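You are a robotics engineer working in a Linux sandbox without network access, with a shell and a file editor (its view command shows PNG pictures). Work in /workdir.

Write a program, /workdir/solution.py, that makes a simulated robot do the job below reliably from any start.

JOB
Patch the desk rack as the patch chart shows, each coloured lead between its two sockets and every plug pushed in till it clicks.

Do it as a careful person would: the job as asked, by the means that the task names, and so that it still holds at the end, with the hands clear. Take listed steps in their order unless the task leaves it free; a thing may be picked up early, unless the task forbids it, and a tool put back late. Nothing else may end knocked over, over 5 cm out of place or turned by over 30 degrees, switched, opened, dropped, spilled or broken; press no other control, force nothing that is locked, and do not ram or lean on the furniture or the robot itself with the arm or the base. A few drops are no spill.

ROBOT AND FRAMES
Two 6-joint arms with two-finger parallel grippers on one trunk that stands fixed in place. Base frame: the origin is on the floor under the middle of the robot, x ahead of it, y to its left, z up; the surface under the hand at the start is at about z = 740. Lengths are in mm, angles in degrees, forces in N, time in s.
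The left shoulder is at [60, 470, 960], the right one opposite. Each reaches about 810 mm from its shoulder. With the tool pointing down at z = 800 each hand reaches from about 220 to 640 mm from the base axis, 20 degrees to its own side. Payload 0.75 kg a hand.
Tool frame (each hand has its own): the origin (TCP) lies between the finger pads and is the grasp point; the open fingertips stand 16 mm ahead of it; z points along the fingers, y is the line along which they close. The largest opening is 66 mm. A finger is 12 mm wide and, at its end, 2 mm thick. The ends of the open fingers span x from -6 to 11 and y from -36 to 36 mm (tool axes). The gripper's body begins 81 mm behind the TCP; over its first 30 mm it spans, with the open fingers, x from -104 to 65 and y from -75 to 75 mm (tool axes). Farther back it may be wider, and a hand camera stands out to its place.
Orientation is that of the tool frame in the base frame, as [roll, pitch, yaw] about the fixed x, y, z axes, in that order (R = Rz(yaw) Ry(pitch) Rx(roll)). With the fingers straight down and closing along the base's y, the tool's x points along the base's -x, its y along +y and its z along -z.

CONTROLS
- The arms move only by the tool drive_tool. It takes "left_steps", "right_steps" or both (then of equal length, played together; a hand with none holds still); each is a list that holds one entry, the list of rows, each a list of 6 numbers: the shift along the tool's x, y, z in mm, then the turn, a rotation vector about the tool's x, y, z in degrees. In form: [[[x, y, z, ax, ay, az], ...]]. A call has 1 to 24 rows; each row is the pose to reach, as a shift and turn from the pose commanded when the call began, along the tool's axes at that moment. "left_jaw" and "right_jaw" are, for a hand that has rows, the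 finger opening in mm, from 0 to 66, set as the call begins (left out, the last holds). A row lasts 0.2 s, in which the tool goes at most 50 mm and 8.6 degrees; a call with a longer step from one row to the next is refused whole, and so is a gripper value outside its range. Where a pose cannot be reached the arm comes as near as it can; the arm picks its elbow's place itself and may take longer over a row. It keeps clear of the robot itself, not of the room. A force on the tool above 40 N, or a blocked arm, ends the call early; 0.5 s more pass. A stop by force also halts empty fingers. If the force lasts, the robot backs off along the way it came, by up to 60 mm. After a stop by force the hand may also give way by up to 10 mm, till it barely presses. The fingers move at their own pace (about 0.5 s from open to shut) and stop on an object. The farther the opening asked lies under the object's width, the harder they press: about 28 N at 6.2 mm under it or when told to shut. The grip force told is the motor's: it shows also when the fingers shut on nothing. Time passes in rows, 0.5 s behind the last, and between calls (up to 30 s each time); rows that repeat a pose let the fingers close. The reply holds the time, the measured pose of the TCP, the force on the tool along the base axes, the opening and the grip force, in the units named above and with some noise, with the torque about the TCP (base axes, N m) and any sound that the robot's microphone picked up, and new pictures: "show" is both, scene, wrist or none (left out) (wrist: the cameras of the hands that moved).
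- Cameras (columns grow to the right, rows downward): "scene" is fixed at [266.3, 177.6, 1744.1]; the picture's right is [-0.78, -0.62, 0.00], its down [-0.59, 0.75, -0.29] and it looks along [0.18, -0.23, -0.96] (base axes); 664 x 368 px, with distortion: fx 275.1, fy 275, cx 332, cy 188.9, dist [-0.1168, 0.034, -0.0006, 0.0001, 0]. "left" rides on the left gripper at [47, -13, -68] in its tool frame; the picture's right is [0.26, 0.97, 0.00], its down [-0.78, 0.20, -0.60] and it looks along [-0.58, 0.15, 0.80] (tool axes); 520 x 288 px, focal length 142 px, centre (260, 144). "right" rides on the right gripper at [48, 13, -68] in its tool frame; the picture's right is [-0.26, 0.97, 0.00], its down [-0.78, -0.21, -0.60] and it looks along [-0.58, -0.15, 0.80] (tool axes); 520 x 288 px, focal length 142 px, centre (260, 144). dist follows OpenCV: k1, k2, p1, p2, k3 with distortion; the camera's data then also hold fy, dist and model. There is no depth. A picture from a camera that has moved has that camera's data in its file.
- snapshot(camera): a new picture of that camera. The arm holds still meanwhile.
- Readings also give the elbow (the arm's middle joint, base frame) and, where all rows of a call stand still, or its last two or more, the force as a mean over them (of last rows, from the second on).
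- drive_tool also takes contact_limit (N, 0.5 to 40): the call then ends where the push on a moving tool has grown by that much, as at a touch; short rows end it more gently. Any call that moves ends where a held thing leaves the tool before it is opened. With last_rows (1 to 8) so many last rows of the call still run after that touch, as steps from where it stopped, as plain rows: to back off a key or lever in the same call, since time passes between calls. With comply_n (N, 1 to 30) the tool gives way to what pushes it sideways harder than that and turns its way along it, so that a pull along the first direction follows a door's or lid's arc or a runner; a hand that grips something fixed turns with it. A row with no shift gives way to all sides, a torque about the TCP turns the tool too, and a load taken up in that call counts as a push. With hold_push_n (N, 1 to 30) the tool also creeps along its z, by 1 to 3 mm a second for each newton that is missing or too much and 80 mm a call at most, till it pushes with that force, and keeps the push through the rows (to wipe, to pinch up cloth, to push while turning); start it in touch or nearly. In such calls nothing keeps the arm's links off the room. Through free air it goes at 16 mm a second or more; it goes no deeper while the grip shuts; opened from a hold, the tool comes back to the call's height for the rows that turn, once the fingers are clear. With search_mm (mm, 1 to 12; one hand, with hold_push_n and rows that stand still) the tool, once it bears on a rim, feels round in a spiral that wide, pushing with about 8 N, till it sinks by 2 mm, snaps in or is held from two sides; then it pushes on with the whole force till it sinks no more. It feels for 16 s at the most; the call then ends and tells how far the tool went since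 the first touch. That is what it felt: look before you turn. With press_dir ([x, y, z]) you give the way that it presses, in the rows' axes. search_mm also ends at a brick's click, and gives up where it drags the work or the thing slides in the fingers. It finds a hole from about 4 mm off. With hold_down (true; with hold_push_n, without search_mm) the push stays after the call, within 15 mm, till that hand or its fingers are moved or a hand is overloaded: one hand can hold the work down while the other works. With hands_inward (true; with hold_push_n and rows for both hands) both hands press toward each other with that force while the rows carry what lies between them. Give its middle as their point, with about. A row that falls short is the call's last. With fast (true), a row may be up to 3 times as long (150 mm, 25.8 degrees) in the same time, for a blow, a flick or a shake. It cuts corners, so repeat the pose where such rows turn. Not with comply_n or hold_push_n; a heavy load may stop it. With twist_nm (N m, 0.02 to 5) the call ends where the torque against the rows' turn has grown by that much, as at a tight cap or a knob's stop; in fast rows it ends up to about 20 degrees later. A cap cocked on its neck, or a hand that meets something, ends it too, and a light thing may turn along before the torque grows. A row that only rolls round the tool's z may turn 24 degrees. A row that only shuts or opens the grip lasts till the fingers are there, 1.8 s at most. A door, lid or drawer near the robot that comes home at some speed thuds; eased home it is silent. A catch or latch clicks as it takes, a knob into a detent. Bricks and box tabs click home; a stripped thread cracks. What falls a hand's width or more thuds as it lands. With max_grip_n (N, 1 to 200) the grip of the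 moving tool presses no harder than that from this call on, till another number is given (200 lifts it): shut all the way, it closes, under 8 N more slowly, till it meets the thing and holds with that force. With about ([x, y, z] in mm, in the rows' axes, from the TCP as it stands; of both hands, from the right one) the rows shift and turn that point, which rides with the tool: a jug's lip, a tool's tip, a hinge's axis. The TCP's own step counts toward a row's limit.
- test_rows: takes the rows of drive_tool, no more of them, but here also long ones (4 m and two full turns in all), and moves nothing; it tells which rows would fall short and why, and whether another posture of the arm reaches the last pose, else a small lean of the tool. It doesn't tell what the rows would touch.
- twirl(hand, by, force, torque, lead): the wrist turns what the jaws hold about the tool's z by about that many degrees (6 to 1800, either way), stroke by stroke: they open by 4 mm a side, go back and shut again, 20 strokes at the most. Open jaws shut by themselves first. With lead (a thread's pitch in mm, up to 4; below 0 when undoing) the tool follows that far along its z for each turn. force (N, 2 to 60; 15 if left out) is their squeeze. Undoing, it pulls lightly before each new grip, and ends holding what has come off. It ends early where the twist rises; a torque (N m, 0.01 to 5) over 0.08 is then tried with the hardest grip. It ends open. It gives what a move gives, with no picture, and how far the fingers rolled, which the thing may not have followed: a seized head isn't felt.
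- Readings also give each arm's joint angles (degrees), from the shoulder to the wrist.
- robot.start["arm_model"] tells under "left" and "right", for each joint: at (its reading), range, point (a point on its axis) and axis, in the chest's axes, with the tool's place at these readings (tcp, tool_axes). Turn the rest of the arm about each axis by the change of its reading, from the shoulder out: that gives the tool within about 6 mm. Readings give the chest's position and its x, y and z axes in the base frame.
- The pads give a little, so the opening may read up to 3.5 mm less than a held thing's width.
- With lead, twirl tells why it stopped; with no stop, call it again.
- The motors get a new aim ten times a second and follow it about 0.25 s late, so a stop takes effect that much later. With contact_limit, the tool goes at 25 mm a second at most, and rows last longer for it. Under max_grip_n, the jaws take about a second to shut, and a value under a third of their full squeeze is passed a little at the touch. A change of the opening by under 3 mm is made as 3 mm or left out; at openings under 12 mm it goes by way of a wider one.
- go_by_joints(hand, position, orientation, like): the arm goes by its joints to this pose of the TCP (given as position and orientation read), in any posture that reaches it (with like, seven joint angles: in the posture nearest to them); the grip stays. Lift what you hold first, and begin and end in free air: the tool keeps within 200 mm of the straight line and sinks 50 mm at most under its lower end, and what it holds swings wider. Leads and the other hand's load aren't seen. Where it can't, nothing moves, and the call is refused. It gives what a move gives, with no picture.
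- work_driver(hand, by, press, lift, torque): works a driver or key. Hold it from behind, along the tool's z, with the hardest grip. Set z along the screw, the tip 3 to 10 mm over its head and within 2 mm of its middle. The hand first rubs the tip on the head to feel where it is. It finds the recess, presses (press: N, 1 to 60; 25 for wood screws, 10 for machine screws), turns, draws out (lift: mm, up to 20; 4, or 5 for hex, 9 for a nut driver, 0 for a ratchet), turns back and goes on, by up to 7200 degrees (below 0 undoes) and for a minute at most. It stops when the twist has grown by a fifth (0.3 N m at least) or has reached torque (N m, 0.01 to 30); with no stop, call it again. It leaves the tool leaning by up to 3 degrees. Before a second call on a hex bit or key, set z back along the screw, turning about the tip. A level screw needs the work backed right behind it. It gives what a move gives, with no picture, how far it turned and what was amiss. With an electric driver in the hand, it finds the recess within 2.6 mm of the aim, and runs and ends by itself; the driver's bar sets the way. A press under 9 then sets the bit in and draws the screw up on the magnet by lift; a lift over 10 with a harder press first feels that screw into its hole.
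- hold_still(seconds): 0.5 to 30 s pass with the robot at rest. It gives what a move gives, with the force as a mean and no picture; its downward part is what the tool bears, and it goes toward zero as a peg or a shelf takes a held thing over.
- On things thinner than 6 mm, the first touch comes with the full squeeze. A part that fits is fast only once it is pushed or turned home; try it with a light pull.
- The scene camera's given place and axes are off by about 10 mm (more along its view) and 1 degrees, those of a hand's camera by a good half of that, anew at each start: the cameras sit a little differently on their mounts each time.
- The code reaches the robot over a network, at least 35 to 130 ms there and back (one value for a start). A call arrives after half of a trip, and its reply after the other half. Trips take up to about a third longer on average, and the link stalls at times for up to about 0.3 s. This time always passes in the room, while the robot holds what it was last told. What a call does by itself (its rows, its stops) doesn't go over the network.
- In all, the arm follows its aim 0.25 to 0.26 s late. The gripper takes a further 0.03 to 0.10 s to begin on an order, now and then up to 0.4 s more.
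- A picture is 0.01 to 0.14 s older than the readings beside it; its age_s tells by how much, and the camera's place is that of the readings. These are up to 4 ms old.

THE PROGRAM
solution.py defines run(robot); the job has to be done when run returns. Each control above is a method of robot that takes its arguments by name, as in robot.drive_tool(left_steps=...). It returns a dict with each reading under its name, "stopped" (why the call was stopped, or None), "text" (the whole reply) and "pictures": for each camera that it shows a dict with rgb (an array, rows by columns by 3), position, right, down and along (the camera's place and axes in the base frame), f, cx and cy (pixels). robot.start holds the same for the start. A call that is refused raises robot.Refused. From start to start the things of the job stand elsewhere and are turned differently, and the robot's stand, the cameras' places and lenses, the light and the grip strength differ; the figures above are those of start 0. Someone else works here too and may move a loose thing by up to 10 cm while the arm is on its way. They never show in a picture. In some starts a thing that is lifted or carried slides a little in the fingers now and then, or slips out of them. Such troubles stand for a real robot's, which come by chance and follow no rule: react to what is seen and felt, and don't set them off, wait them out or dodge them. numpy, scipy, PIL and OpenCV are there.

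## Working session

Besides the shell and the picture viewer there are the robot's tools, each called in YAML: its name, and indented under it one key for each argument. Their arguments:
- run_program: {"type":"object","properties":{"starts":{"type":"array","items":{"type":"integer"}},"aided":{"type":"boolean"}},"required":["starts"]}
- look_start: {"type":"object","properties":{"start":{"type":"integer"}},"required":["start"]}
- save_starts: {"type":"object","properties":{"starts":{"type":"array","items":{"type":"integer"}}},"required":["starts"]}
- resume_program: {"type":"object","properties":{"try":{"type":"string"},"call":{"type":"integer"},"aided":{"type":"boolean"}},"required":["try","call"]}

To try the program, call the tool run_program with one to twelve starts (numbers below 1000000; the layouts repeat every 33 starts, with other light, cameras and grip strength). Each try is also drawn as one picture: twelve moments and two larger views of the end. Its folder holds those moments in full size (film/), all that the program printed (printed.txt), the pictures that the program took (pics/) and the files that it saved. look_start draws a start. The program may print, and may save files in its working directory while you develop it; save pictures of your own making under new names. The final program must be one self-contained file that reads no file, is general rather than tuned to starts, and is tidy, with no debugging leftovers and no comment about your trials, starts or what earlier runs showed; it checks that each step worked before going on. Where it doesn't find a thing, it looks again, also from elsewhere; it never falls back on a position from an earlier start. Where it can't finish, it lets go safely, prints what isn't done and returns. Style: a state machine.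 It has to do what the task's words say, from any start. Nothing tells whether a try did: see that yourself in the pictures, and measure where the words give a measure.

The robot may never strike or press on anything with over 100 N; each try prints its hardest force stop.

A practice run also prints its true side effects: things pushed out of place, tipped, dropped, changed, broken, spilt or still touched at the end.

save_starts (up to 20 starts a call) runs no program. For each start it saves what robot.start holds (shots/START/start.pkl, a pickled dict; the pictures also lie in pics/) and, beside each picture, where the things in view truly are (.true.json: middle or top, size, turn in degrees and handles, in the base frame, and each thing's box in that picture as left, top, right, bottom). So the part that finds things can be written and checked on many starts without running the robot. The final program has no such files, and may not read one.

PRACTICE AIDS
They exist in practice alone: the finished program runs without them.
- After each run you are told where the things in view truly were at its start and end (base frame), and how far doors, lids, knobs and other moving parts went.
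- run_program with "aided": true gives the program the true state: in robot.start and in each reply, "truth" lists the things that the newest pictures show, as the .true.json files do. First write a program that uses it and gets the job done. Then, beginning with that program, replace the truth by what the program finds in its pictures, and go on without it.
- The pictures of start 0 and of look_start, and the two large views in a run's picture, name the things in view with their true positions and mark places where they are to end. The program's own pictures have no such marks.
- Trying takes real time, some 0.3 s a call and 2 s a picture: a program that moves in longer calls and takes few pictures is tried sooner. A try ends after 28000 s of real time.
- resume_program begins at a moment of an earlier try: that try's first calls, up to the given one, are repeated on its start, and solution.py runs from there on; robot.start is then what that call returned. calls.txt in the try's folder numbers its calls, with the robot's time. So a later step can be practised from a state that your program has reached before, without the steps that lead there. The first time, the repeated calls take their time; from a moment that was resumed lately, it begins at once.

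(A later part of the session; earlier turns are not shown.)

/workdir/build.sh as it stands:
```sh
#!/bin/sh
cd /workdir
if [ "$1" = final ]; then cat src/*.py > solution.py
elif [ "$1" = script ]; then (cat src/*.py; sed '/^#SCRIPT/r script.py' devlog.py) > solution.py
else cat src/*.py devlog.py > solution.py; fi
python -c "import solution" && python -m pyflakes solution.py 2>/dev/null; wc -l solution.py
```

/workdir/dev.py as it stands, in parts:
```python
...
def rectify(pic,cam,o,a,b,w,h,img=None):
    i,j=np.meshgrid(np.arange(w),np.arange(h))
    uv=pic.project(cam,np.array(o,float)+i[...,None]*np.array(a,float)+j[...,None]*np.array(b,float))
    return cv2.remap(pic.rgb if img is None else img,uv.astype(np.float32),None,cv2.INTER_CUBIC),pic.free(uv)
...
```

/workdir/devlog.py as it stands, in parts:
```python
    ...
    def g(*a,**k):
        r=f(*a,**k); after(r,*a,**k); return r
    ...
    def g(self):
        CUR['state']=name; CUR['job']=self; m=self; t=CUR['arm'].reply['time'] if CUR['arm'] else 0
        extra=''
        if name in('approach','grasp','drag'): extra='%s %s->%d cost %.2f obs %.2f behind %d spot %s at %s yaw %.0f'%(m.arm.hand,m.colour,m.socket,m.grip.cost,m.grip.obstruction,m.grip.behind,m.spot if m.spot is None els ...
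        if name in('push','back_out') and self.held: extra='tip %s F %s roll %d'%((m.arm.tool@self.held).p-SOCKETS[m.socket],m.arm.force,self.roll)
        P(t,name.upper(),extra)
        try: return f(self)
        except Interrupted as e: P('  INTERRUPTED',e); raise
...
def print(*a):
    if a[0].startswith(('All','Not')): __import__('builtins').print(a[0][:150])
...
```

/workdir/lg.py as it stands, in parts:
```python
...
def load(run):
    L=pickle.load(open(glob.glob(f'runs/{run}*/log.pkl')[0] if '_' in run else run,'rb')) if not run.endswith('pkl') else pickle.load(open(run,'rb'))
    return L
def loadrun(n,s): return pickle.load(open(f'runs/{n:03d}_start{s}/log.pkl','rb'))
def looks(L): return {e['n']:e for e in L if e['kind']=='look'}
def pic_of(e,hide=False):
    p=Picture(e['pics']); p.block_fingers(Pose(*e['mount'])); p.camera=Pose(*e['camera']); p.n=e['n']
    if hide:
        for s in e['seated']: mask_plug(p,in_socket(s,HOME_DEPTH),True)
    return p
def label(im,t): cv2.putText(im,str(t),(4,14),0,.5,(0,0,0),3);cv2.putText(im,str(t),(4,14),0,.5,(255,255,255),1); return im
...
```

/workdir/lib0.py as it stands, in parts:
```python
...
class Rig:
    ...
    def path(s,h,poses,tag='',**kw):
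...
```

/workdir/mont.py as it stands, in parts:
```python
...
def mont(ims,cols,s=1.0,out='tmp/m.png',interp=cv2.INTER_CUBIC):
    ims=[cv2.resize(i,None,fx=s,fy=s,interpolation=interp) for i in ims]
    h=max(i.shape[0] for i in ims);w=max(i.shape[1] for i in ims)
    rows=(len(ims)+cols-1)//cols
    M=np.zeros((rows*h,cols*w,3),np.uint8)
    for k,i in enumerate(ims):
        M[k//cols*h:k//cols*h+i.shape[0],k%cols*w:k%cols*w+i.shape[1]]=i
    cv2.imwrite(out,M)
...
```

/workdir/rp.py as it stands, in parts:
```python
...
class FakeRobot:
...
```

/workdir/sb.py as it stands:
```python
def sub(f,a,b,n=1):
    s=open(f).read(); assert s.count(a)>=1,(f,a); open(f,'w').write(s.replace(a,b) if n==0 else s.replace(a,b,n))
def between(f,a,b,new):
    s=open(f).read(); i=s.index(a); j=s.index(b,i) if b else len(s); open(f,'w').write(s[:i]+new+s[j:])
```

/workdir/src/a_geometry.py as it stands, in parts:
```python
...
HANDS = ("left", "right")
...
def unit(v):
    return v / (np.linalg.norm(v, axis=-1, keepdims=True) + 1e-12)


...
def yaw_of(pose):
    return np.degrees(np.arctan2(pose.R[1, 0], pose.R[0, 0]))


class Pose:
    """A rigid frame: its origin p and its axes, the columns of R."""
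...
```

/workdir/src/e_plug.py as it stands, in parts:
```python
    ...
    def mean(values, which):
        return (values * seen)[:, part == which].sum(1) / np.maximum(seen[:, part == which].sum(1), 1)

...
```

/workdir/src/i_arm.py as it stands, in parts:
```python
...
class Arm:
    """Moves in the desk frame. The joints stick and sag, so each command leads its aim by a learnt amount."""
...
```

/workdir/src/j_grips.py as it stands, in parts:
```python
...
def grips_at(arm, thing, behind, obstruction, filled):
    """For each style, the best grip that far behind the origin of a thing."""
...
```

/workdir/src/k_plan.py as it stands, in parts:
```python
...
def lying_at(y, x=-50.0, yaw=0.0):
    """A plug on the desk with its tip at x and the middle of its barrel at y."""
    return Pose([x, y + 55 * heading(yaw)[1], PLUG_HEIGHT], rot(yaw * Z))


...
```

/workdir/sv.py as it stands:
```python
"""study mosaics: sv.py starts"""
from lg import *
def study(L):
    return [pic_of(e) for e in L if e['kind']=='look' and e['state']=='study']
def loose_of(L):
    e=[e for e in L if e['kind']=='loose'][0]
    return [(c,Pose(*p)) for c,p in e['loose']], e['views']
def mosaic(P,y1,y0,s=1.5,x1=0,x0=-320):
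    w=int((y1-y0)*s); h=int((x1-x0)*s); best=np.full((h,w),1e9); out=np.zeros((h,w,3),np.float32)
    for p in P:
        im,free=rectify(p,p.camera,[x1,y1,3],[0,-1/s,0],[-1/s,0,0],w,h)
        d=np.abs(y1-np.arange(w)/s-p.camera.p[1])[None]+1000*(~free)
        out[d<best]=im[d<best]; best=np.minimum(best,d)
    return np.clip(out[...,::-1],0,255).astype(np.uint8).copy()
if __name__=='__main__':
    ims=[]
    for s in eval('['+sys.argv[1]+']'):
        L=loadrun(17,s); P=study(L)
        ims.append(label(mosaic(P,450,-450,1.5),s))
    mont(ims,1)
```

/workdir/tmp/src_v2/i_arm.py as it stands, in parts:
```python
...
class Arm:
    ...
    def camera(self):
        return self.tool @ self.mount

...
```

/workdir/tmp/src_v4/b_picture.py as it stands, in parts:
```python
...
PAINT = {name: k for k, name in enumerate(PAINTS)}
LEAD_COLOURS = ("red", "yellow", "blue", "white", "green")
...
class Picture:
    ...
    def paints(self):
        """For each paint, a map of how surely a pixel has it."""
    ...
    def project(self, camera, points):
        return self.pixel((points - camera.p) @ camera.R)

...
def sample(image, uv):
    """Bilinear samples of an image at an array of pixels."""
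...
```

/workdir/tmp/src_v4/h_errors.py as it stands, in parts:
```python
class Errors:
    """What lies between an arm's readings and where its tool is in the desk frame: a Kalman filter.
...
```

View /workdir/tmp/m.png

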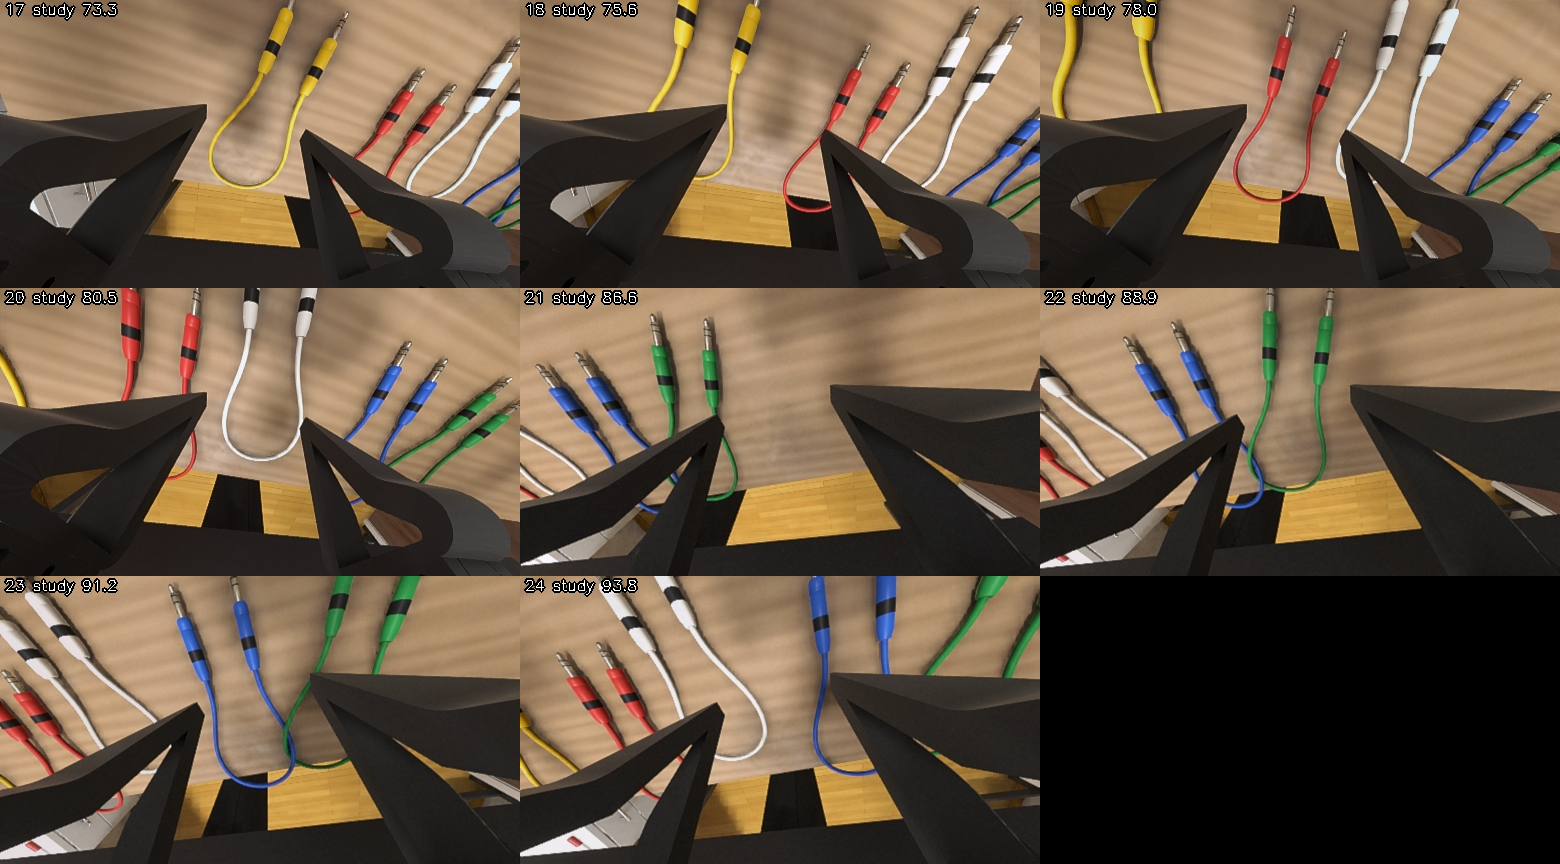

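```bash
cd /workdir && cat rp.py | head -40; cat > tw.py <<'EOF'
from sv import *
def paint_seen(pictures, colours, points):
    """How surely each point has one of these colours, in the first picture that has it in view."""
    values = np.full(points.shape[:-1], np.nan)
    for picture in pictures:
        todo = np.isnan(values)
        uv = picture.project(picture.camera, points[todo])
        if len(uv):
            values[todo] = np.where(picture.free(uv, 0), sum(sample(picture.paints[PAINT[c]], uv) for c in colours), np.nan)
    return np.nan_to_num(values, nan=0.3)

def trace(pictures, colour, plug, steps, goal=None):
    bends = np.radians([-22, -13, -6, 0, 6, 13, 22])
    paths = plug([[(-84.0, y, 0)] for y in (-6, -3, 0, 3, 6)]) * [1, 1, 0] + 3 * Z
    angles, scores = np.full(5, np.radians(yaw_of(plug) + 180)), -0.3 * np.abs(np.arange(-2, 3))
    others=[c for c in LEAD_COLOURS if c!=colour]
    for left in range(steps,0,-1):
        angles = (angles[:, None] + bends).ravel()
        paths = np.repeat(paths, len(bends), 0)
        along=np.stack([np.cos(angles), np.sin(angles), 0 * angles], 1)
        ends = paths[:, -1] + 8 * along
        paths = np.concatenate([paths, ends[:, None]], 1)
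        across = ends + np.array([-1.5,0,1.5])[:,None,None]*np.cross(Z,along)
        scores = (scores[:, None] - 2.5 * bends ** 2).ravel() + paint_seen(pictures,[colour],across).mean(0)
        if goal is not None: scores -= np.maximum(np.linalg.norm(ends-goal,axis=1)-8*left,0)/8
        order=np.argsort(-scores)
        _,first=np.unique(np.rint(np.c_[ends[order,:2]/1.5,angles[order]*10]),axis=0,return_index=True)
        keep = order[np.sort(first)[:400]]
        paths, angles, scores = paths[keep], angles[keep], scores[keep]
    return paths[0]

def crossings(a,b):
    da,db,off=np.diff(a,axis=0)[:,None],np.diff(b,axis=0)[None],b[None,:-1]-a[:-1,None]
    det=np.cross(da,db)[...,2]+1e-9
    s,t=np.cross(off,db)[...,2]/det,np.cross(off,da)[...,2]/det
    return [(i+s[i,j],j+t[i,j]) for i,j in np.argwhere((s>=0)&(s<1)&(t>=0)&(t<1))]
def at(line,s): return np.stack([np.interp(s,np.arange(len(line)),c) for c in line.T],-1)
def whole(pictures,colour,line,s):
    s=s+np.linspace(-1,1,17)
    across=np.cross(Z,unit(at(line,s+.5)-at(line,s-.5)))
    return paint_seen(pictures,[colour],at(line,s)+np.linspace(-2,2,5)[:,None,None]*across).max(0).min()
if __name__=='__main__':
  from itertools import combinations
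  ims=[]
  for st in eval('['+sys.argv[1]+']'):
    L=loadrun(17,st); P=study(L); loose,views=loose_of(L); K=looks(L); D=[pic_of(K[n]) for n in views]
    leads={c:[p for n,p in loose if n==c] for c in LEAD_COLOURS}
    bight={c:np.mean([p(-200*X) for p in ps],0) for c,ps in leads.items()}
    for a,b in combinations(LEAD_COLOURS,2):
        if np.linalg.norm(bight[a]-bight[b])>150: continue
        mid=(bight[a]+bight[b])/2
        pics=sorted(P,key=lambda p:abs(p.camera(70*Z)[1]-mid[1]))+D
        t=time.time()
        lines=[trace(pics,c,leads[c][0],43,leads[c][1](-84*X)) for c in (a,b)]
        cr=crossings(*lines)
        if not cr: continue
        print(st,a,b,'%.1fs'%(time.time()-t),['%.0f,%.0f: %.2f %.2f'%(*at(lines[0],s)[:2],whole(pics,a,lines[0],s),whole(pics,b,lines[1],t)) for s,t in cr])
        sc=1.4; y1=mid[1]+110; w=int(220*sc); h=int(270*sc); out=np.zeros((h,w,3),np.float32)
        for p in pics[::-1]:
            im,free=rectify(p,p.camera,[-70,y1,3],[0,-1/sc,0],[-1/sc,0,0],w,h); out[free]=im[free]
        im=np.clip(out[...,::-1],0,255).astype(np.uint8).copy()
        for line,col in zip(lines,[(0,0,0),(255,0,255)]):
            for x,y,_ in line: cv2.circle(im,(int(round((y1-y)*sc)),int(round((-70-x)*sc))),1,col,-1)
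        ims.append(label(im,f'{st} {a} {b}'))
  mont(ims,6)
EOF
python tw.py 1,3,4,8,11,13,15,17,19,27,30,32
```

```text
from dev import *
import dev
def load_pic(f):
    d=json.load(open(f[:-4]+'.json')); d['rgb']=cv2.imread(f)[...,::-1].copy(); return d
class FakeRobot:
    def __init__(s,start): s.start=start
1 red yellow 0.6s ['-239,202: 0.00 0.00', '-257,211: 0.80 0.00']
3 red yellow 0.5s ['-149,216: 0.00 1.00', '-224,242: 1.00 0.00', '-266,191: 0.00 0.00', '-233,148: 0.00 1.00']
8 blue white 0.3s ['-194,-41: 1.00 0.00', '-238,-46: 1.00 0.00']
11 blue green 0.2s ['-147,-212: 1.00 0.00', '-156,-271: 1.00 0.00', '-257,-267: 0.00 0.00', '-243,-187: 1.00 0.00']
13 blue green 0.5s ['-244,-173: 0.00 1.00', '-283,-175: 1.00 0.00']
15 red white 0.9s ['-284,34: 0.00 0.00', '-217,37: 1.00 0.00']
17 blue white 0.4s ['-137,-111: 0.00 0.95', '-192,-52: 0.00 0.97', '-245,-129: 0.00 0.00']
19 red yellow 0.4s ['-246,251: 0.00 1.00']
19 blue green 0.3s ['-219,-203: 1.00 0.00', '-291,-195: 1.00 0.00']
27 red white 1.0s ['-217,28: 0.00 0.95', '-272,32: 0.00 0.93']
30 red white 0.4s ['-160,49: 1.00 0.00', '-257,6: 0.00 0.96']
32 red yellow 0.5s ['-242,164: 0.00 1.00', '-268,241: 0.92 0.00', '-252,247: 0.00 0.00']
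32 blue green 0.5s ['-191,-244: 1.00 0.00', '-278,-267: 1.00 0.00']
```

View /workdir/tmp/m.png

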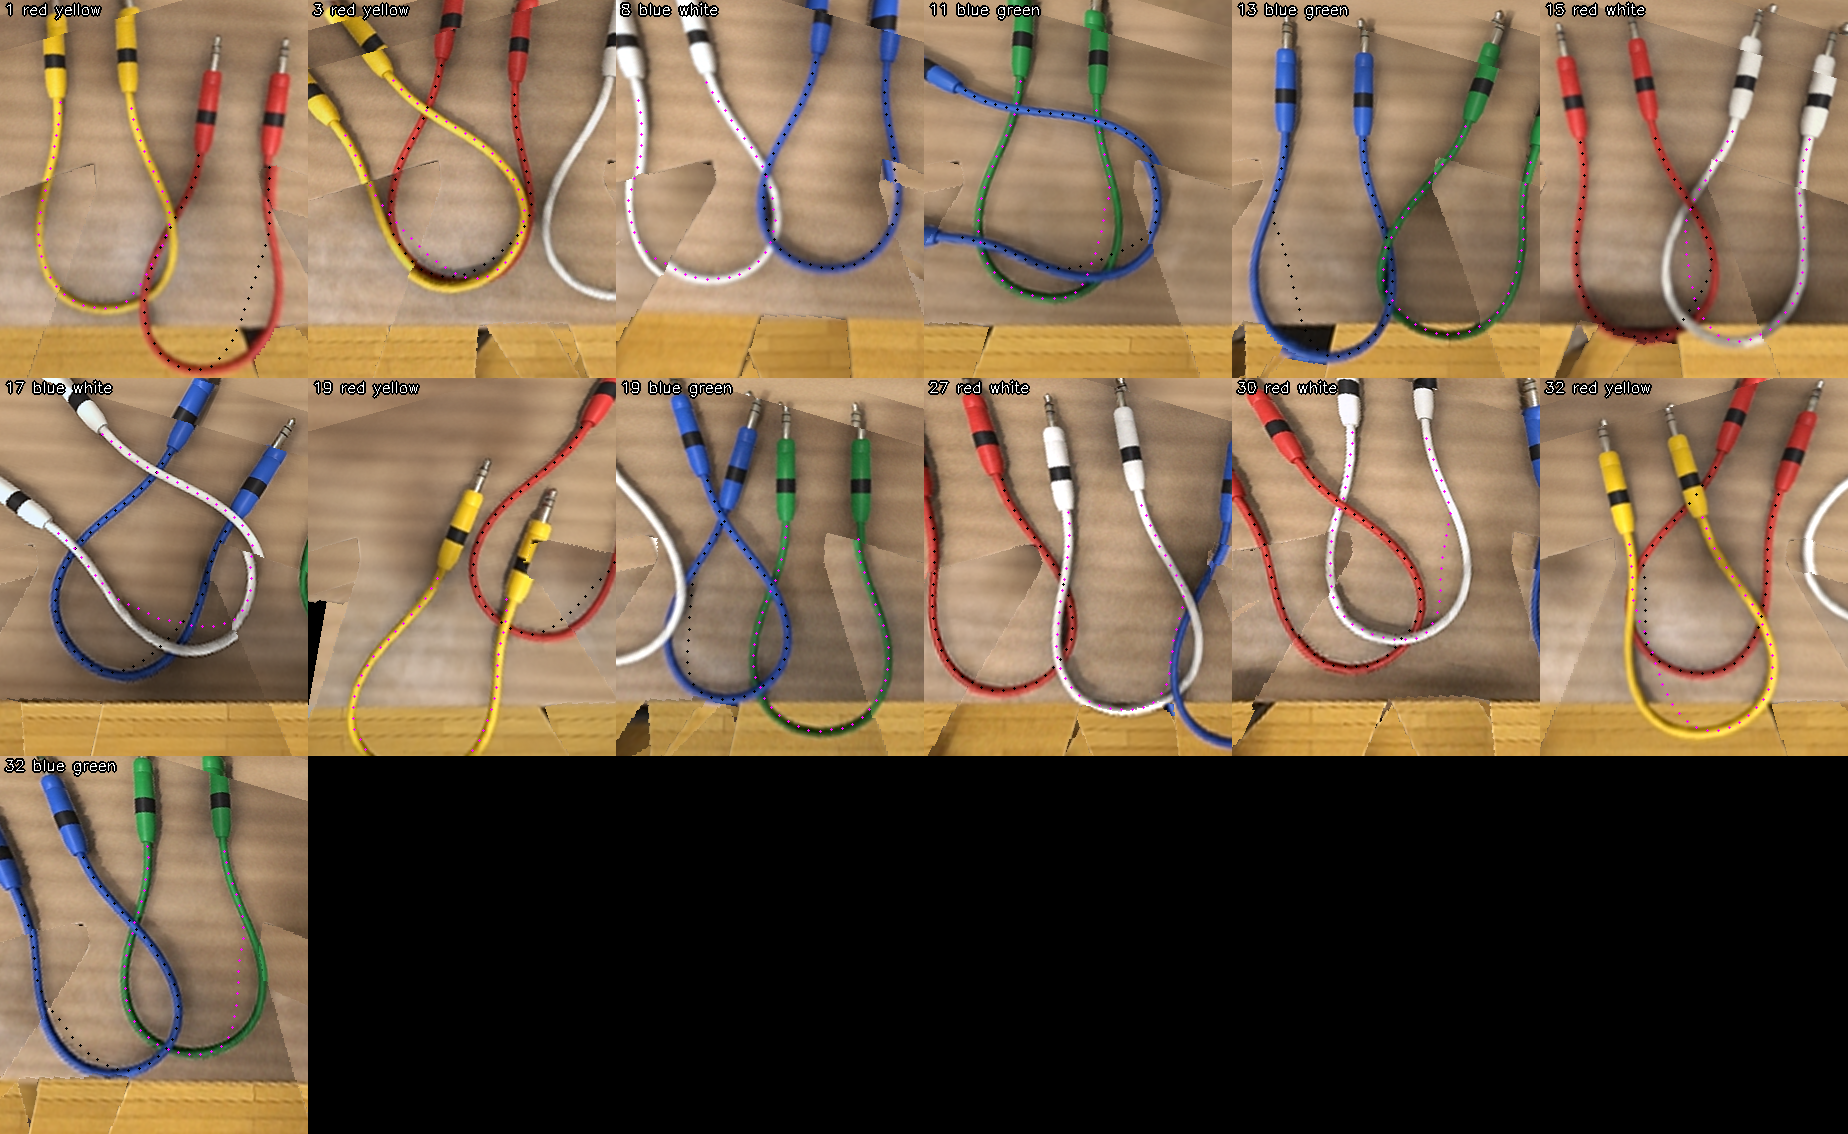

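```bash
cd /workdir && python - <<'EOF'
from sb import *
sub('tw.py',"lines=[trace(pics,c,leads[c][0],43,leads[c][1](-84*X)) for c in (a,b)]","lines=[lead_line(pics,c,*leads[c]) for c in (a,b)]")
sub('tw.py',"def crossings(a,b):","""def lead_line(pictures,colour,first,second):
    heel=second(-84*X)
    line=trace(pictures,colour,first,52,second(-60*X))
    line=line[:31+np.argmax(np.linalg.norm(line[30:]-heel,axis=1)<12)]
    return line
def crossings(a,b):""")
sub('tw.py',">150: continue",">230: continue")
sub('tw.py',"if not cr: continue","if not cr: continue\n        print([len(l) for l in lines],end=' ')")
EOF
python tw.py 1,3,4,8,11,13,15,17,19,27,30,32
```

```text
[46, 45] 1 red yellow 0.6s ['-232,198: 0.00 1.00', '-284,217: 0.94 0.00']
[31, 46] 3 red yellow 0.6s ['-149,216: 0.00 1.00', '-272,186: 0.00 1.00']
[46, 45] 4 red yellow 0.6s ['-270,210: 1.00 0.00', '-224,202: 0.00 1.00']
[45, 48] 8 red yellow 1.0s ['-282,188: 0.00 1.00', '-238,206: 1.00 0.00']
[45, 45] 8 blue white 0.4s ['-193,-41: 1.00 0.00', '-243,-47: 1.00 0.00']
[46, 45] 11 blue green 0.4s ['-147,-212: 1.00 0.00', '-157,-271: 1.00 0.00', '-268,-273: 1.00 0.00', '-242,-187: 1.00 0.00']
[47, 45] 13 blue green 0.4s ['-244,-173: 0.00 1.00', '-287,-175: 1.00 0.00']
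[45, 46] 15 red white 0.4s ['-301,39: 0.00 0.67', '-214,39: 1.00 0.00']
[45, 47] 17 blue white 0.4s ['-137,-111: 0.00 0.95', '-192,-52: 0.00 0.97', '-264,-126: 0.00 0.97']
[45, 46] 19 red yellow 0.5s ['-245,251: 0.00 1.00']
[45, 46] 19 blue white 0.8s ['-255,-129: 0.00 0.98', '-216,-141: 0.00 0.74']
[46, 45] 19 blue green 0.3s ['-219,-203: 1.00 0.00', '-294,-193: 1.00 0.00']
[45, 46] 27 red white 0.3s ['-217,28: 0.00 0.95', '-274,31: 0.00 0.94']
[46, 46] 27 blue white 0.3s ['-295,-52: 1.00 0.00', '-233,-63: 0.00 0.94']
[45, 46] 30 red white 0.3s ['-160,49: 1.00 0.00', '-257,1: 0.00 0.95']
[45, 47] 32 red yellow 0.5s ['-242,164: 0.00 1.00', '-243,257: 0.00 1.00', '-224,256: 0.00 1.00']
[46, 46] 32 blue green 0.6s ['-191,-244: 1.00 0.00', '-278,-267: 1.00 0.00']
```

View /workdir/tmp/m.png

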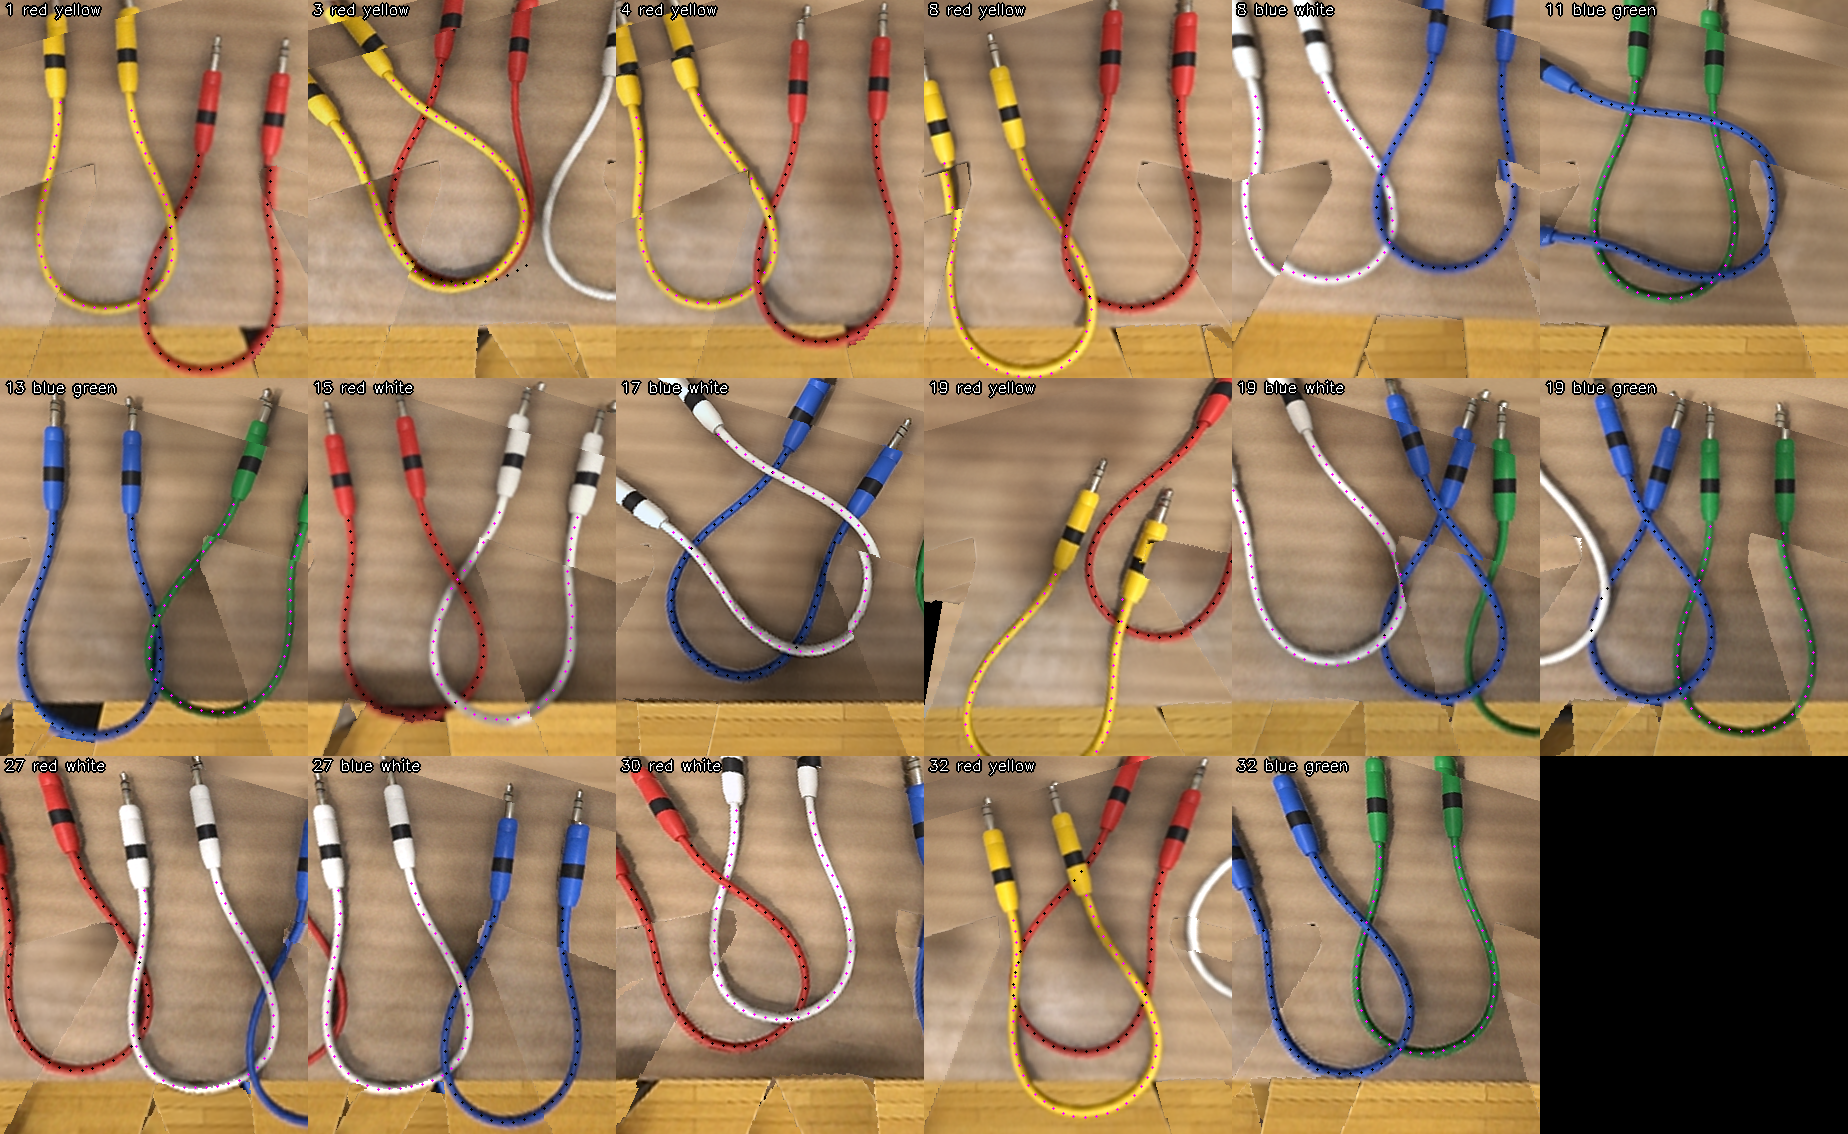

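```bash
cd /workdir && cat > tmp/yw.py <<'EOF'
import sys; sys.path.insert(0,'/workdir')
from lg import *
rows=[]
for f in sorted(glob.glob('runs/01[56]_start*/log.pkl')):
    L=pickle.load(open(f,'rb')); last={}
    loose=None
    for e in L:
        if e['kind']=='loose': loose=[(c,Pose(*p)) for c,p in e['loose']]
        if e['kind']=='plan':
            E=e['ends']
            for k,(c,p) in enumerate(loose):
                m=[o for j,o in enumerate(E) if j!=k and o[0]==c]
                if m:
                    key=(c,round(E[k][1]/12),round(m[0][1]/12),m[0][4])
                    if key in last: continue
                    last[key]=1
                    d=E[k][1]-m[0][1]
                    rows.append((m[0][4] is not None,abs(d),np.sign(d)*yaw_of(p),p(-55*X)[0],min(E[k][3])))
R=np.array(rows)
for seated in (1,0):
    print('seated',seated)
    for a,b in ((0,35),(35,65),(65,90),(90,115),(115,140),(140,165),(165,190),(190,300)):
        r=R[(R[:,0]==seated)&(R[:,1]>=a)&(R[:,1]<b)]
        if len(r): print(a,b,len(r),'yaw',np.percentile(r[:,2],[10,50,90]).round(),'x',np.percentile(r[:,3],[10,50,90]).round(),'take',np.percentile(r[:,4],[10,50,90]).round(1))
st=pickle.load(open('shots/0/start.pkl','rb')); ORG=pickle.load(open('tmp/ORG.pkl','rb'))
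A=[Arm(FakeRobot(st),h) for h in HANDS]
print(ORG[24])
for a in A: a.errors=Errors(a.kinematics,ORG[24],15)
t=time.time()
for y in (400,300,200,100,50,0,-50,-100,-200,-300,-400):
    print(y,' | '.join('%4.1f %4.1f'%tuple(min(min(g.cost for g in grips_at(a,lying_at(y,-50,yaw),49.,0.,{})),99) for a in A) for yaw in (-55,-40,-20,0,20,40,55)))
print((time.time()-t)/77)
EOF
./build.sh >/dev/null; python tmp/yw.py
```

```text
seated 1
0 35 11 yaw [-5. 41. 93.] x [-171.  -69.  -63.] take [0.  5.9 8.7]
35 65 17 yaw [-3.  7. 45.] x [-89. -76. -57.] take [0.  0.2 1.3]
65 90 50 yaw [11. 18. 62.] x [-109.  -86.  -73.] take [0.  0.2 1.9]
90 115 26 yaw [24. 34. 45.] x [-121. -102.  -77.] take [0.  0.  1.5]
115 140 11 yaw [-0. 32. 49.] x [-127.  -87.  -48.] take [0.  0.7 7.5]
140 165 18 yaw [33. 46. 52.] x [-124. -112.  -88.] take [0.  0.9 1.5]
165 190 33 yaw [47. 56. 61.] x [-136. -124.  -92.] take [0.  0.  1.4]
190 300 11 yaw [-111.   57.   99.] x [-158. -113.  -81.] take [0.  0.7 2.3]
seated 0
0 35 26 yaw [-61.  18.  73.] x [-164. -119.  -81.] take [0.  0.1 1.5]
35 65 344 yaw [-27.  -0.  25.] x [-151. -111.  -88.] take [0.  0.1 0.9]
65 90 50 yaw [-3.  6. 17.] x [-121. -107.  -99.] take [0.  0.6 1.1]
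90 115 26 yaw [-12.  12.  37.] x [-140. -109.  -86.] take [0.  0.  0.9]
115 140 28 yaw [-15.  16.  21.] x [-129. -110.  -96.] take [0.  0.2 0.9]
140 165 14 yaw [12. 19. 29.] x [-161. -112. -106.] take [0.1 0.3 1. ]
165 190 22 yaw [10. 27. 39.] x [-149. -110.  -84.] take [0.1 0.5 0.8]
190 300 6 yaw [29. 30. 34.] x [-142. -129. -110.] take [0.3 0.4 1.2]
[555. -10. 740.]
400  0.8 99.0 |  0.5 99.0 |  1.0 99.0 |  1.1 99.0 |  0.4 99.0 |  0.2 99.0 |  0.2 99.0
300  0.7 99.0 |  1.0 99.0 |  1.2 99.0 |  0.5 99.0 |  0.2 99.0 |  0.2 99.0 |  0.2 99.0
200  1.2 99.0 |  1.0 99.0 |  0.5 99.0 |  0.2 99.0 |  0.2 99.0 |  0.2 99.0 |  0.2 99.0
100  1.9 99.0 |  0.7 99.0 |  0.2 99.0 |  0.2 99.0 |  0.2 99.0 |  0.2 99.0 |  0.6 99.0
50  2.4 99.0 |  0.2 99.0 |  0.2 99.0 |  0.2  0.6 |  0.2  0.2 |  0.8  0.2 |  6.5  3.0
0  2.8 99.0 |  0.2  6.5 |  0.2  0.6 |  0.2  0.2 |  1.6  0.2 | 99.0  0.2 | 99.0  2.6
-50 99.0  1.7 |  0.2  0.6 |  0.6  0.2 |  1.5  0.2 | 99.0  0.2 | 99.0  0.2 | 99.0  2.2
-100 99.0  0.4 | 99.0  0.2 | 99.0  0.2 | 99.0  0.2 | 99.0  0.2 | 99.0  0.8 | 99.0  1.8
-200 99.0  0.2 | 99.0  0.2 | 99.0  0.2 | 99.0  0.2 | 99.0  0.6 | 99.0  1.5 | 99.0  1.1
-300 99.0  0.2 | 99.0  0.2 | 99.0  0.2 | 99.0  0.7 | 99.0  1.4 | 99.0  0.9 | 99.0  0.7
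-400 99.0  0.2 | 99.0  0.2 | 99.0  0.5 | 99.0  1.2 | 99.0  0.9 | 99.0  0.5 | 99.0  0.8
0.009893723896571569
```

```bash
cd /workdir && python od.py 16; python od.py 15; cat pa.sh
```

```text
start1 t1021 All leads are patched.
     y279~416 y234~366 r187/-41>1 r146/-59>2 w22~-55 w72>6 b-135>9 b-91>5 w-68~-105 g-320>11 g-240!in@646~-239 g-227>7 y398/38>3 y294>4 w-108/-36!in@923~-109 w-105>10
start12 t871 All leads are patched.
     y344~432 y297~366 r208>1 r169/-41>2 w15!slip@300 w11~-55 w65>6 y366>3 y353/55>4 g-200>11 b-115>9 b-84>5 w-49~-105 g-279/42>7 w-110/-36>10
start13 t1059 All leads are patched.
     y339~432 y292~366 r170>1 r142/-58>2 w17~-55 w68>6 y366>3 y351/56>4 b-156>9 b-101!slip@589!home@601>5 w-72~-105 g-263/-62>11 w-108/-34!home@796>10 D:g-187 g-149!in@929~-149 g-140/33>7
start18 t824 All leads are patched.
     y282~416 y273~366 r158>1 r112/-65>2 w30~-55 w69>6 y368>3 y358/67>4 b-78>5 b-109/-38>9 w-67~-105 g-323>11 g-234>7 w-112/-35>10
start19 t1246 All leads are patched.
     y284~416 y242/-43~366 r181>1 r144/-48>2 g-213>11 b-147~-102 b-177>9 b-108/57~-73 b-104/57~-110 b-108/54~-68 b-96/54~-100 b-111/55~-71 b-91/58~-95 b-103/57~-108 b-109/50!slip@772 b-110/57>5 w-33/37~-55 w-2>6 w-56>10 D:g-296 g-421/-34>7 y368>3 y348/54>4
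start20 t878 All leads are patched.
     y321~416 y292~366 r150>1 r260/-49!down@249 r256/-51>2 w9>6 b-150/-33>9 b-118>5 g-292>11 g-221!in@612~-222 g-217>7 w-94>10 y367>3 y353/55>4
start21 t778 All leads are patched.
     y283~416 y235~366 r145>1 r135/-56>2 w5>6 g-268~-365 g-215>11 b-147/66>9 b-116/40>5 w-45>10 g-332/-92>7 y365>3 y357/57>4
start24 t1421 Not done or not confirmed: blue plug in 
     y299~416 y255~365 r212>1 r162/-43>2 w29~-55 w74>6 y367>3 y352/55>4 b-138>9 b-100~-58 b-47/44~-51 b-49/38~-53 b-51/38~-55 b-51/38~-54 b-52/36~-53 b-51/38~-52 b-50/38~-50 b-50/38~-50 b-49/39~-49 b-50/38~-50 b-48/38~-48 b-48/38~-48 b-47/39~-47 b-48/39~-48 b-47/38~-47 b-49/38~-49 b-48/38~-47 g-325>11 g-230>7 w-97>10
start25 t918 All leads are patched.
     y298~432!F@90 y262~366 r276>1 r166/-50>2 w2~-55 w49>6 b-160>9 b-215>5 w-76~-105 g-310/-35>11 g-272>7 D:w-110/-33 w-100/-49!in@704~-100 w-120/-69>10 y358>3 y381/64>4
start27 t1374 Not done or not confirmed: white plug in
     y328~416 y291~366 r130>1 r134/-54!slip@244 r141/-54>2 w-21~-55 w33>6 b-137>9 b-103>5 g-282~-255 g-336>11 g-240>7 w106/71~108 w99/53~100 w92/52~94 w89/47~89 w87/46~88 w85/44~86!room@901 w84/45~85 w103/61~104 w95/54~96 w92/51~93 w88/47~89!room@1112 w86/45~87 w96/56~98 w93/52~95 y365>3 y354/55>4
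start30 t1374 Not done or not confirmed: white plug in
     y263~416!F@96 y225/-33~366 r133/33>1 r84/-51>2 w60/-54~-55 w34/-55~-55 b-142>9 w65/-43~105 b-87>5 g-309>11 g-241>7 w103>6 w178~87 w178~87 w136~89 w101~101 w120~119 w141~141 w168/33~168 w182/40~182 w201/52~201 D:w222/64 w188/71~188 w229/100!down@1117 D:w228/100 D:w223/120 y365>3 y356/56>4
start32 t909 All leads are patched.
     w-13/-35~-55 w14>6 b-150>5 b-127/-49>9 y264~416 y219~366 r183>1 r154/-49>2 g-305>11 w-74~-105 g-240!home@663>7 w-112/-37>10 y366>3 y354/55>4
start2 t878 All leads are patched.
     y325~415 y281~365 r183>1 r147/-50>2 y365>3 y351/55!in@371~351 y352/55>4 b-158>5 b-142/-54>9 w-50>6 w-83~-105 g-315>11 g-262>7 w-108/-33>10
start3 t780 All leads are patched.
     y295/38~416 y279~366 r201>1 r167/-41>2 w83~105 w31>6 b-142>9 b-98>5 g-300>11 g-215/33>7 w100>10 y365>3 y354/57>4
start5 t894 All leads are patched.
     w30~-55 w76>6 b-114>5 b-112/-44>9 y280~416 y244~366 r198>1 r153/-50>2 w-77~-105 g-285>11 g-203/40>7 y366>3 y353/53>4 D:w-107/-34 w-153/-58>10!home@831
start7 t872 All leads are patched.
     y302~432!F@95 y261/-39~366 r145>1 r122/-65>2 b-154!home@343>5 b-137/-59>9 g-335~-365 w2>6 w-76>10 g-290>11 g-383>7 y372!slip@730 y375>3 y353/57>4
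start8 t890 All leads are patched.
     y295~432 y253~366 r242/-40>1 r177/-49>2 w11~-55 w63>6 y357>3 y385/63>4 g-206>11 b-124>9 b-96!home@672>5 w-70>10 D:g-293 g-412>7
start9 t920 All leads are patched.
     y294~432 y267~366 r123>1 r146/-49>2 w-19~-55 w41>6 b-85>5 b-107/-42>9 y364>3 y359/60>4 w-63~-105 g-282>11!F@686 g-262/47>7 w-110/-35>10
start10 t799 All leads are patched.
     y308~416 y264~366 r127>2 r82/-52>1 y365>3 y355/55>4 w3>6 g-261~-365 g-219>11 b-160>9 b-99>5 w-68>10 g-378>7
start11 t902 All leads are patched.
     y352~416 y303~366 r125>2 r91/-48>1 w8>6 b-154/60>9 b-94/74>5 w-71~-105 g-270>11 g-222>7 w-111/-36>10 y365!down@687 y366!down@708 y418>3 D:y251/75 y143>4
start12 t870 Not done or not confirmed: white plug in
     y344~416 y295~366!F@138 r209>1 r169/-41>2 w14~-55 w65>6 y365>3 y353/55>4 g-200>11 b-115>9 b-86>5 w-55~-105 g-279/42>7 w-108/-36!down@734 D:w-104/-35!reach@754 D:w-104/-34!reach@775 D:w-108/-35!reach@794 D:w-107/-35!reach@814
start15 t1157 Not done or not confirmed: white plug in
     y313~432 y284~366 r120>1 r83/-54>2 w49/-74~-55 w43/-50>6 b-162>9 b-231>5 g-337!reach@507 g-339~-365 g-292>11 g-380>7 w154~107 w155!F@745 w99/35!down@775 w98/36!down@830 w97!down@857 D:w94/-147 w94/-147!gone@887 D:w93/34!shut@910 D:w86/60!shut@942 y366>3 y358/57!slip@1052 y356/59>4
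start16 t1020 All leads are patched.
     y306/37~432 y263~366 D:r361 y292~366 D:r356 y286~365 r333>1 r181/-43>2 w-4~-55 w54>6 y361>3 y372/69>4 b-98>5 b-124/-60>9 w-70>10 g-308>11 g-363!in@916~-363 g-365>7
start17 t878 All leads are patched.
     y290~432 y253~366 r128>2 r92/-46>1 b-178/-33>9 D:b-109 D:b6/46 w18/56~105 b-73/42>5 w-11>6 g-310>11 g-254>7 w106/33>10 y365>3 y357/58>4
(python fe2.py "*range(0,33,2)" > tmp/p1.txt &  python fe2.py "*range(1,33,2)" > tmp/p2.txt; wait); cat tmp/p1.txt tmp/p2.txt | sort -n
```

```bash
cd /workdir && cp -r src tmp/src_016b && cat sb.py && sh pa.sh > tmp/plans_old.txt 2>&1; cut -c1-220 tmp/plans_old.txt
```

```text
def sub(f,a,b,n=1):
    s=open(f).read(); assert s.count(a)>=1,(f,a); open(f,'w').write(s.replace(a,b) if n==0 else s.replace(a,b,n))
def between(f,a,b,new):
    s=open(f).read(); i=s.index(a); j=s.index(b,i) if b else len(s); open(f,'w').write(s[:i]+new+s[j:])
0 w-35~-55 w10>6 b-193>9 b-116>5 y273~416 y225~366 r163>1 r132>2 w-55~-105 g-323>11 g-250>7 w-105>10 y366>3 y354>4(2) | 12s max 4
1 y278~416 y228~366 r173>1 r132>2 w22~-55 w74>6 b-135>9 b-84>5 w-55~-105 g-320>11 g-250>7 w-105>10 y366>3 y354>4(2) | 15s max 4
2 y325~415 y271~365 r183>1 r134>2 y365>3 y354>4(2) b-159>5(3) b-128>9 w-51>6 g-316>11 g-250>7 w-96>10 | 12s max 4
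3 y295~432 y257~366 r200>1 r150>2 w82~172 b-142>9 w31~105 b-93>5 g-301>11 g-249>7 w105>6 w172>10 y366>3(2) y354>4(2) | 13s max 4
4 y302~415 y262~365 r180>1 r132>2 w20~-55 w73>6 y365>3 y354>4(2) b-143>9 b-95>5 w-55~-105 g-295>11 g-244>7 w-105>10 | 14s max 5
5 w30~-55 w81>6 b-157>9 b-113>5 y280~416 y228~366 r193>1 r137>2 y366>3 y354>4(2) w-55~-105 g-286>11 g-234>7 w-105>10 | 11s max 4
6 y307~415 y263~365 r137>1 r132>2 y365>3 y354>4(2) w-24~-55 w27>6 b-169>9 b-118>5 w-55~-105 g-285>11 g-233>7 w-105>10 | 8s max 2
7 y305~432 y256~366 r144>1 r132>2 b-154~-109 b-206>9 b-109>5(2) g-336~-365 g-285>11 w2>6 w-60>10 g-365>7 y366>3(2) y354>4(2) | 10s max 3
8 y293~432 y245~366 r174>1 r132>2 w11~-55 w62>6 y366>3(2) y354>4(2) g-207>11 b-125>9 b-77>5(2) w-55~-105 g-250>7 w-105>10 | 10s max 3
9 y294~432 y249~366 r122>1 r132>2 w-20~-55 w38>6 b-135>9 b-81>5 y366>3(2) y354>4(2) w-55~-105 g-282>11 g-249>7 w-105>10 | 10s max 3
10 y308~416 y257~366 r126>2 r66>1 y366>3 y354>4(2) w2>6 g-261~-365 g-214>11 b-161>9 b-109>5 w-60>10 g-365>7 | 7s max 2
11 y352~416 y303~366 r125>2 r73>1 w7>6 b-153>9(3) b-116>5 w-60~-105 g-271>11 g-218>7(2) w-105>10 y366>3 y354>4(2) | 8s max 3
12 w116~155 w64~105 b-14>5 b-66~5 g-203>11 g-151>7 b5>9 w105>6 w155~110 w110>10 r258~299 r208>2 y343>3 y354>4(2) r299>1 | 14s max 3
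13 y338~432 y287~366 r170>1 r132>2 w17~-55 w69>6 y366>3(2) y354>4(2) b-157>9 b-103>5 w-55~-105 g-287>11 g-239>7 w-105>10 | 8s max 3
14 b-74>9 w-18~-55 w34>6 b-119>5 y339~432 y290~366 r167>1 r132>2 y366>3(2) y354>4(2) w-55~-105 g-276>11 g-225>7 w-105>10 | 9s max 3
15 y314~416 y266~366 r119>2 r70>1 y366>3 y354>4(2) b-163>9 b-236>5(2) g-339~-365 g-287>11 w-1>6 w-60>10 g-365>7 | 9s max 3
16 y306~415 y253~365 r189>1 r144>2 w-2~-55 y365>3 y354>4(2) w47>6 b-136>9 b-96>5 w-55>10 g-308>11 g-370>7 | 10s max 3
17 y290~432 y238~366 r128>2 r78>1 b-178>9 b-116>5(2) w-57~-122 w-13>6 g-310>11 g-250>7 w-122>10 y366>3(2) y354>4(2) | 11s max 3
18 y282~416 y236~366 r157>1 r132>2 w29~-55 w80>6 y366>3 y354>4(2) b-131>9 b-79>5 w-55~-105 g-323>11 g-250>7 w-105>10 | 13s max 4
19 g-212>11 b-147~-102 b-179>9 b-102>5(2) y284~416 y238~366 r180>1 r136>2 w-10>6 w-64~-105 g-250>7 w-105>10 y366>3 y354>4(2) | 12s max 4
20 y321~415 y274~365 r151>1 r132>2 y365>3 y354>4(2) w8>6 b-151>9 b-103>5 w-60~-105 g-291>11 g-241>7 w-105>10 | 10s max 3
21 y282~416 y231~366 r144>1 r132>2 w4>6 g-267~-365 g-215>11 b-142>9 b-111>5 w-60>10 g-365>7 y366>3 y354>4(2) | 9s max 3
22 b-173>9 b-116>5(2) y288~416 y243~366 r161>1 r132>2 w-17>6 w-69~-105 g-309>11 g-250>7 w-105>10 y366>3 y354>4(2) | 6s max 2
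23 y338~432 y286~366 r193>1 r141>2 w-18~-55 w31>6 b-177>9 b-116>5 y366>3(2) y354>4(2) w-55>10 g-301>11 g-370>7 | 8s max 3
24 y349~416 y298~366 r260>1 r209>2 b-89~-172 b-36~-122 w78>6 w130~54 y366>3 y354>4(2) w54~-54(2) g-228>11 b-172>9 b-116>5 w-54~-105 g-250>7 w-105>10 | 13s max 4
25 y299~432 y253~366 r176>1 r136>2 y366>3(2) y354>4(2) w2~-122 w54>6 b-160~-54(3) b-216>9 b-54>5 g-311>11 g-250>7 w-122>10 | 10s max 3
26 y311~432 y260~366 r126>1 r132>2 w-13~-55 w39>6 b-156>9 b-106>5 y366>3(2) y354>4(2) w-55~-105 g-265>11 g-220>7(2) w-105>10 | 10s max 3
27 y328~415 y279~365 r130>1 r132>2 y365>3 y354>4(2) w-21~-55 w29>6 b-140>9 b-91>5 g-332~-365 g-282>11 w-55>10 g-365>7 | 13s max 3
28 y280~416 y234~366 r166>1 r132>2 w-7~-55 w44>6 b-182>9 b-116>5 w-55~-105 g-299>11 g-250>7 w-105>10 y366>3 y354>4(2) | 12s max 4
29 y313~416 y262~366 r121>2 r70>1 y366>3 y354>4(2) w-23~-55 w25>6 b-169>9 b-117>5 w-55~-105 g-306>11 g-250>7 w-105>10 | 12s max 4
30 y262~416 y210~366 r133>1 r132>2 w-10~-55 w41>6 b-143>9 b-91>5 y366>3 y354>4(2) w-55~-105 g-310>11 g-250>7 w-105>10 | 14s max 4
31 y294~432 y242~366 r164>1 r132>2 b-150>9 b-107>5(2) w-6>6 w-60~-105 g-292>11 g-244>7 w-105>10 y366>3(2) y354>4(2) | 10s max 3
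32 w-13~-55 w29>6 b-150~-105 b-197>9 b-105>5 y264~416 y215~366 r182>1 r142>2 w-55~-105 g-304>11 g-252>7 w-105>10 y366>3 y354>4(2) | 17s max 5
```

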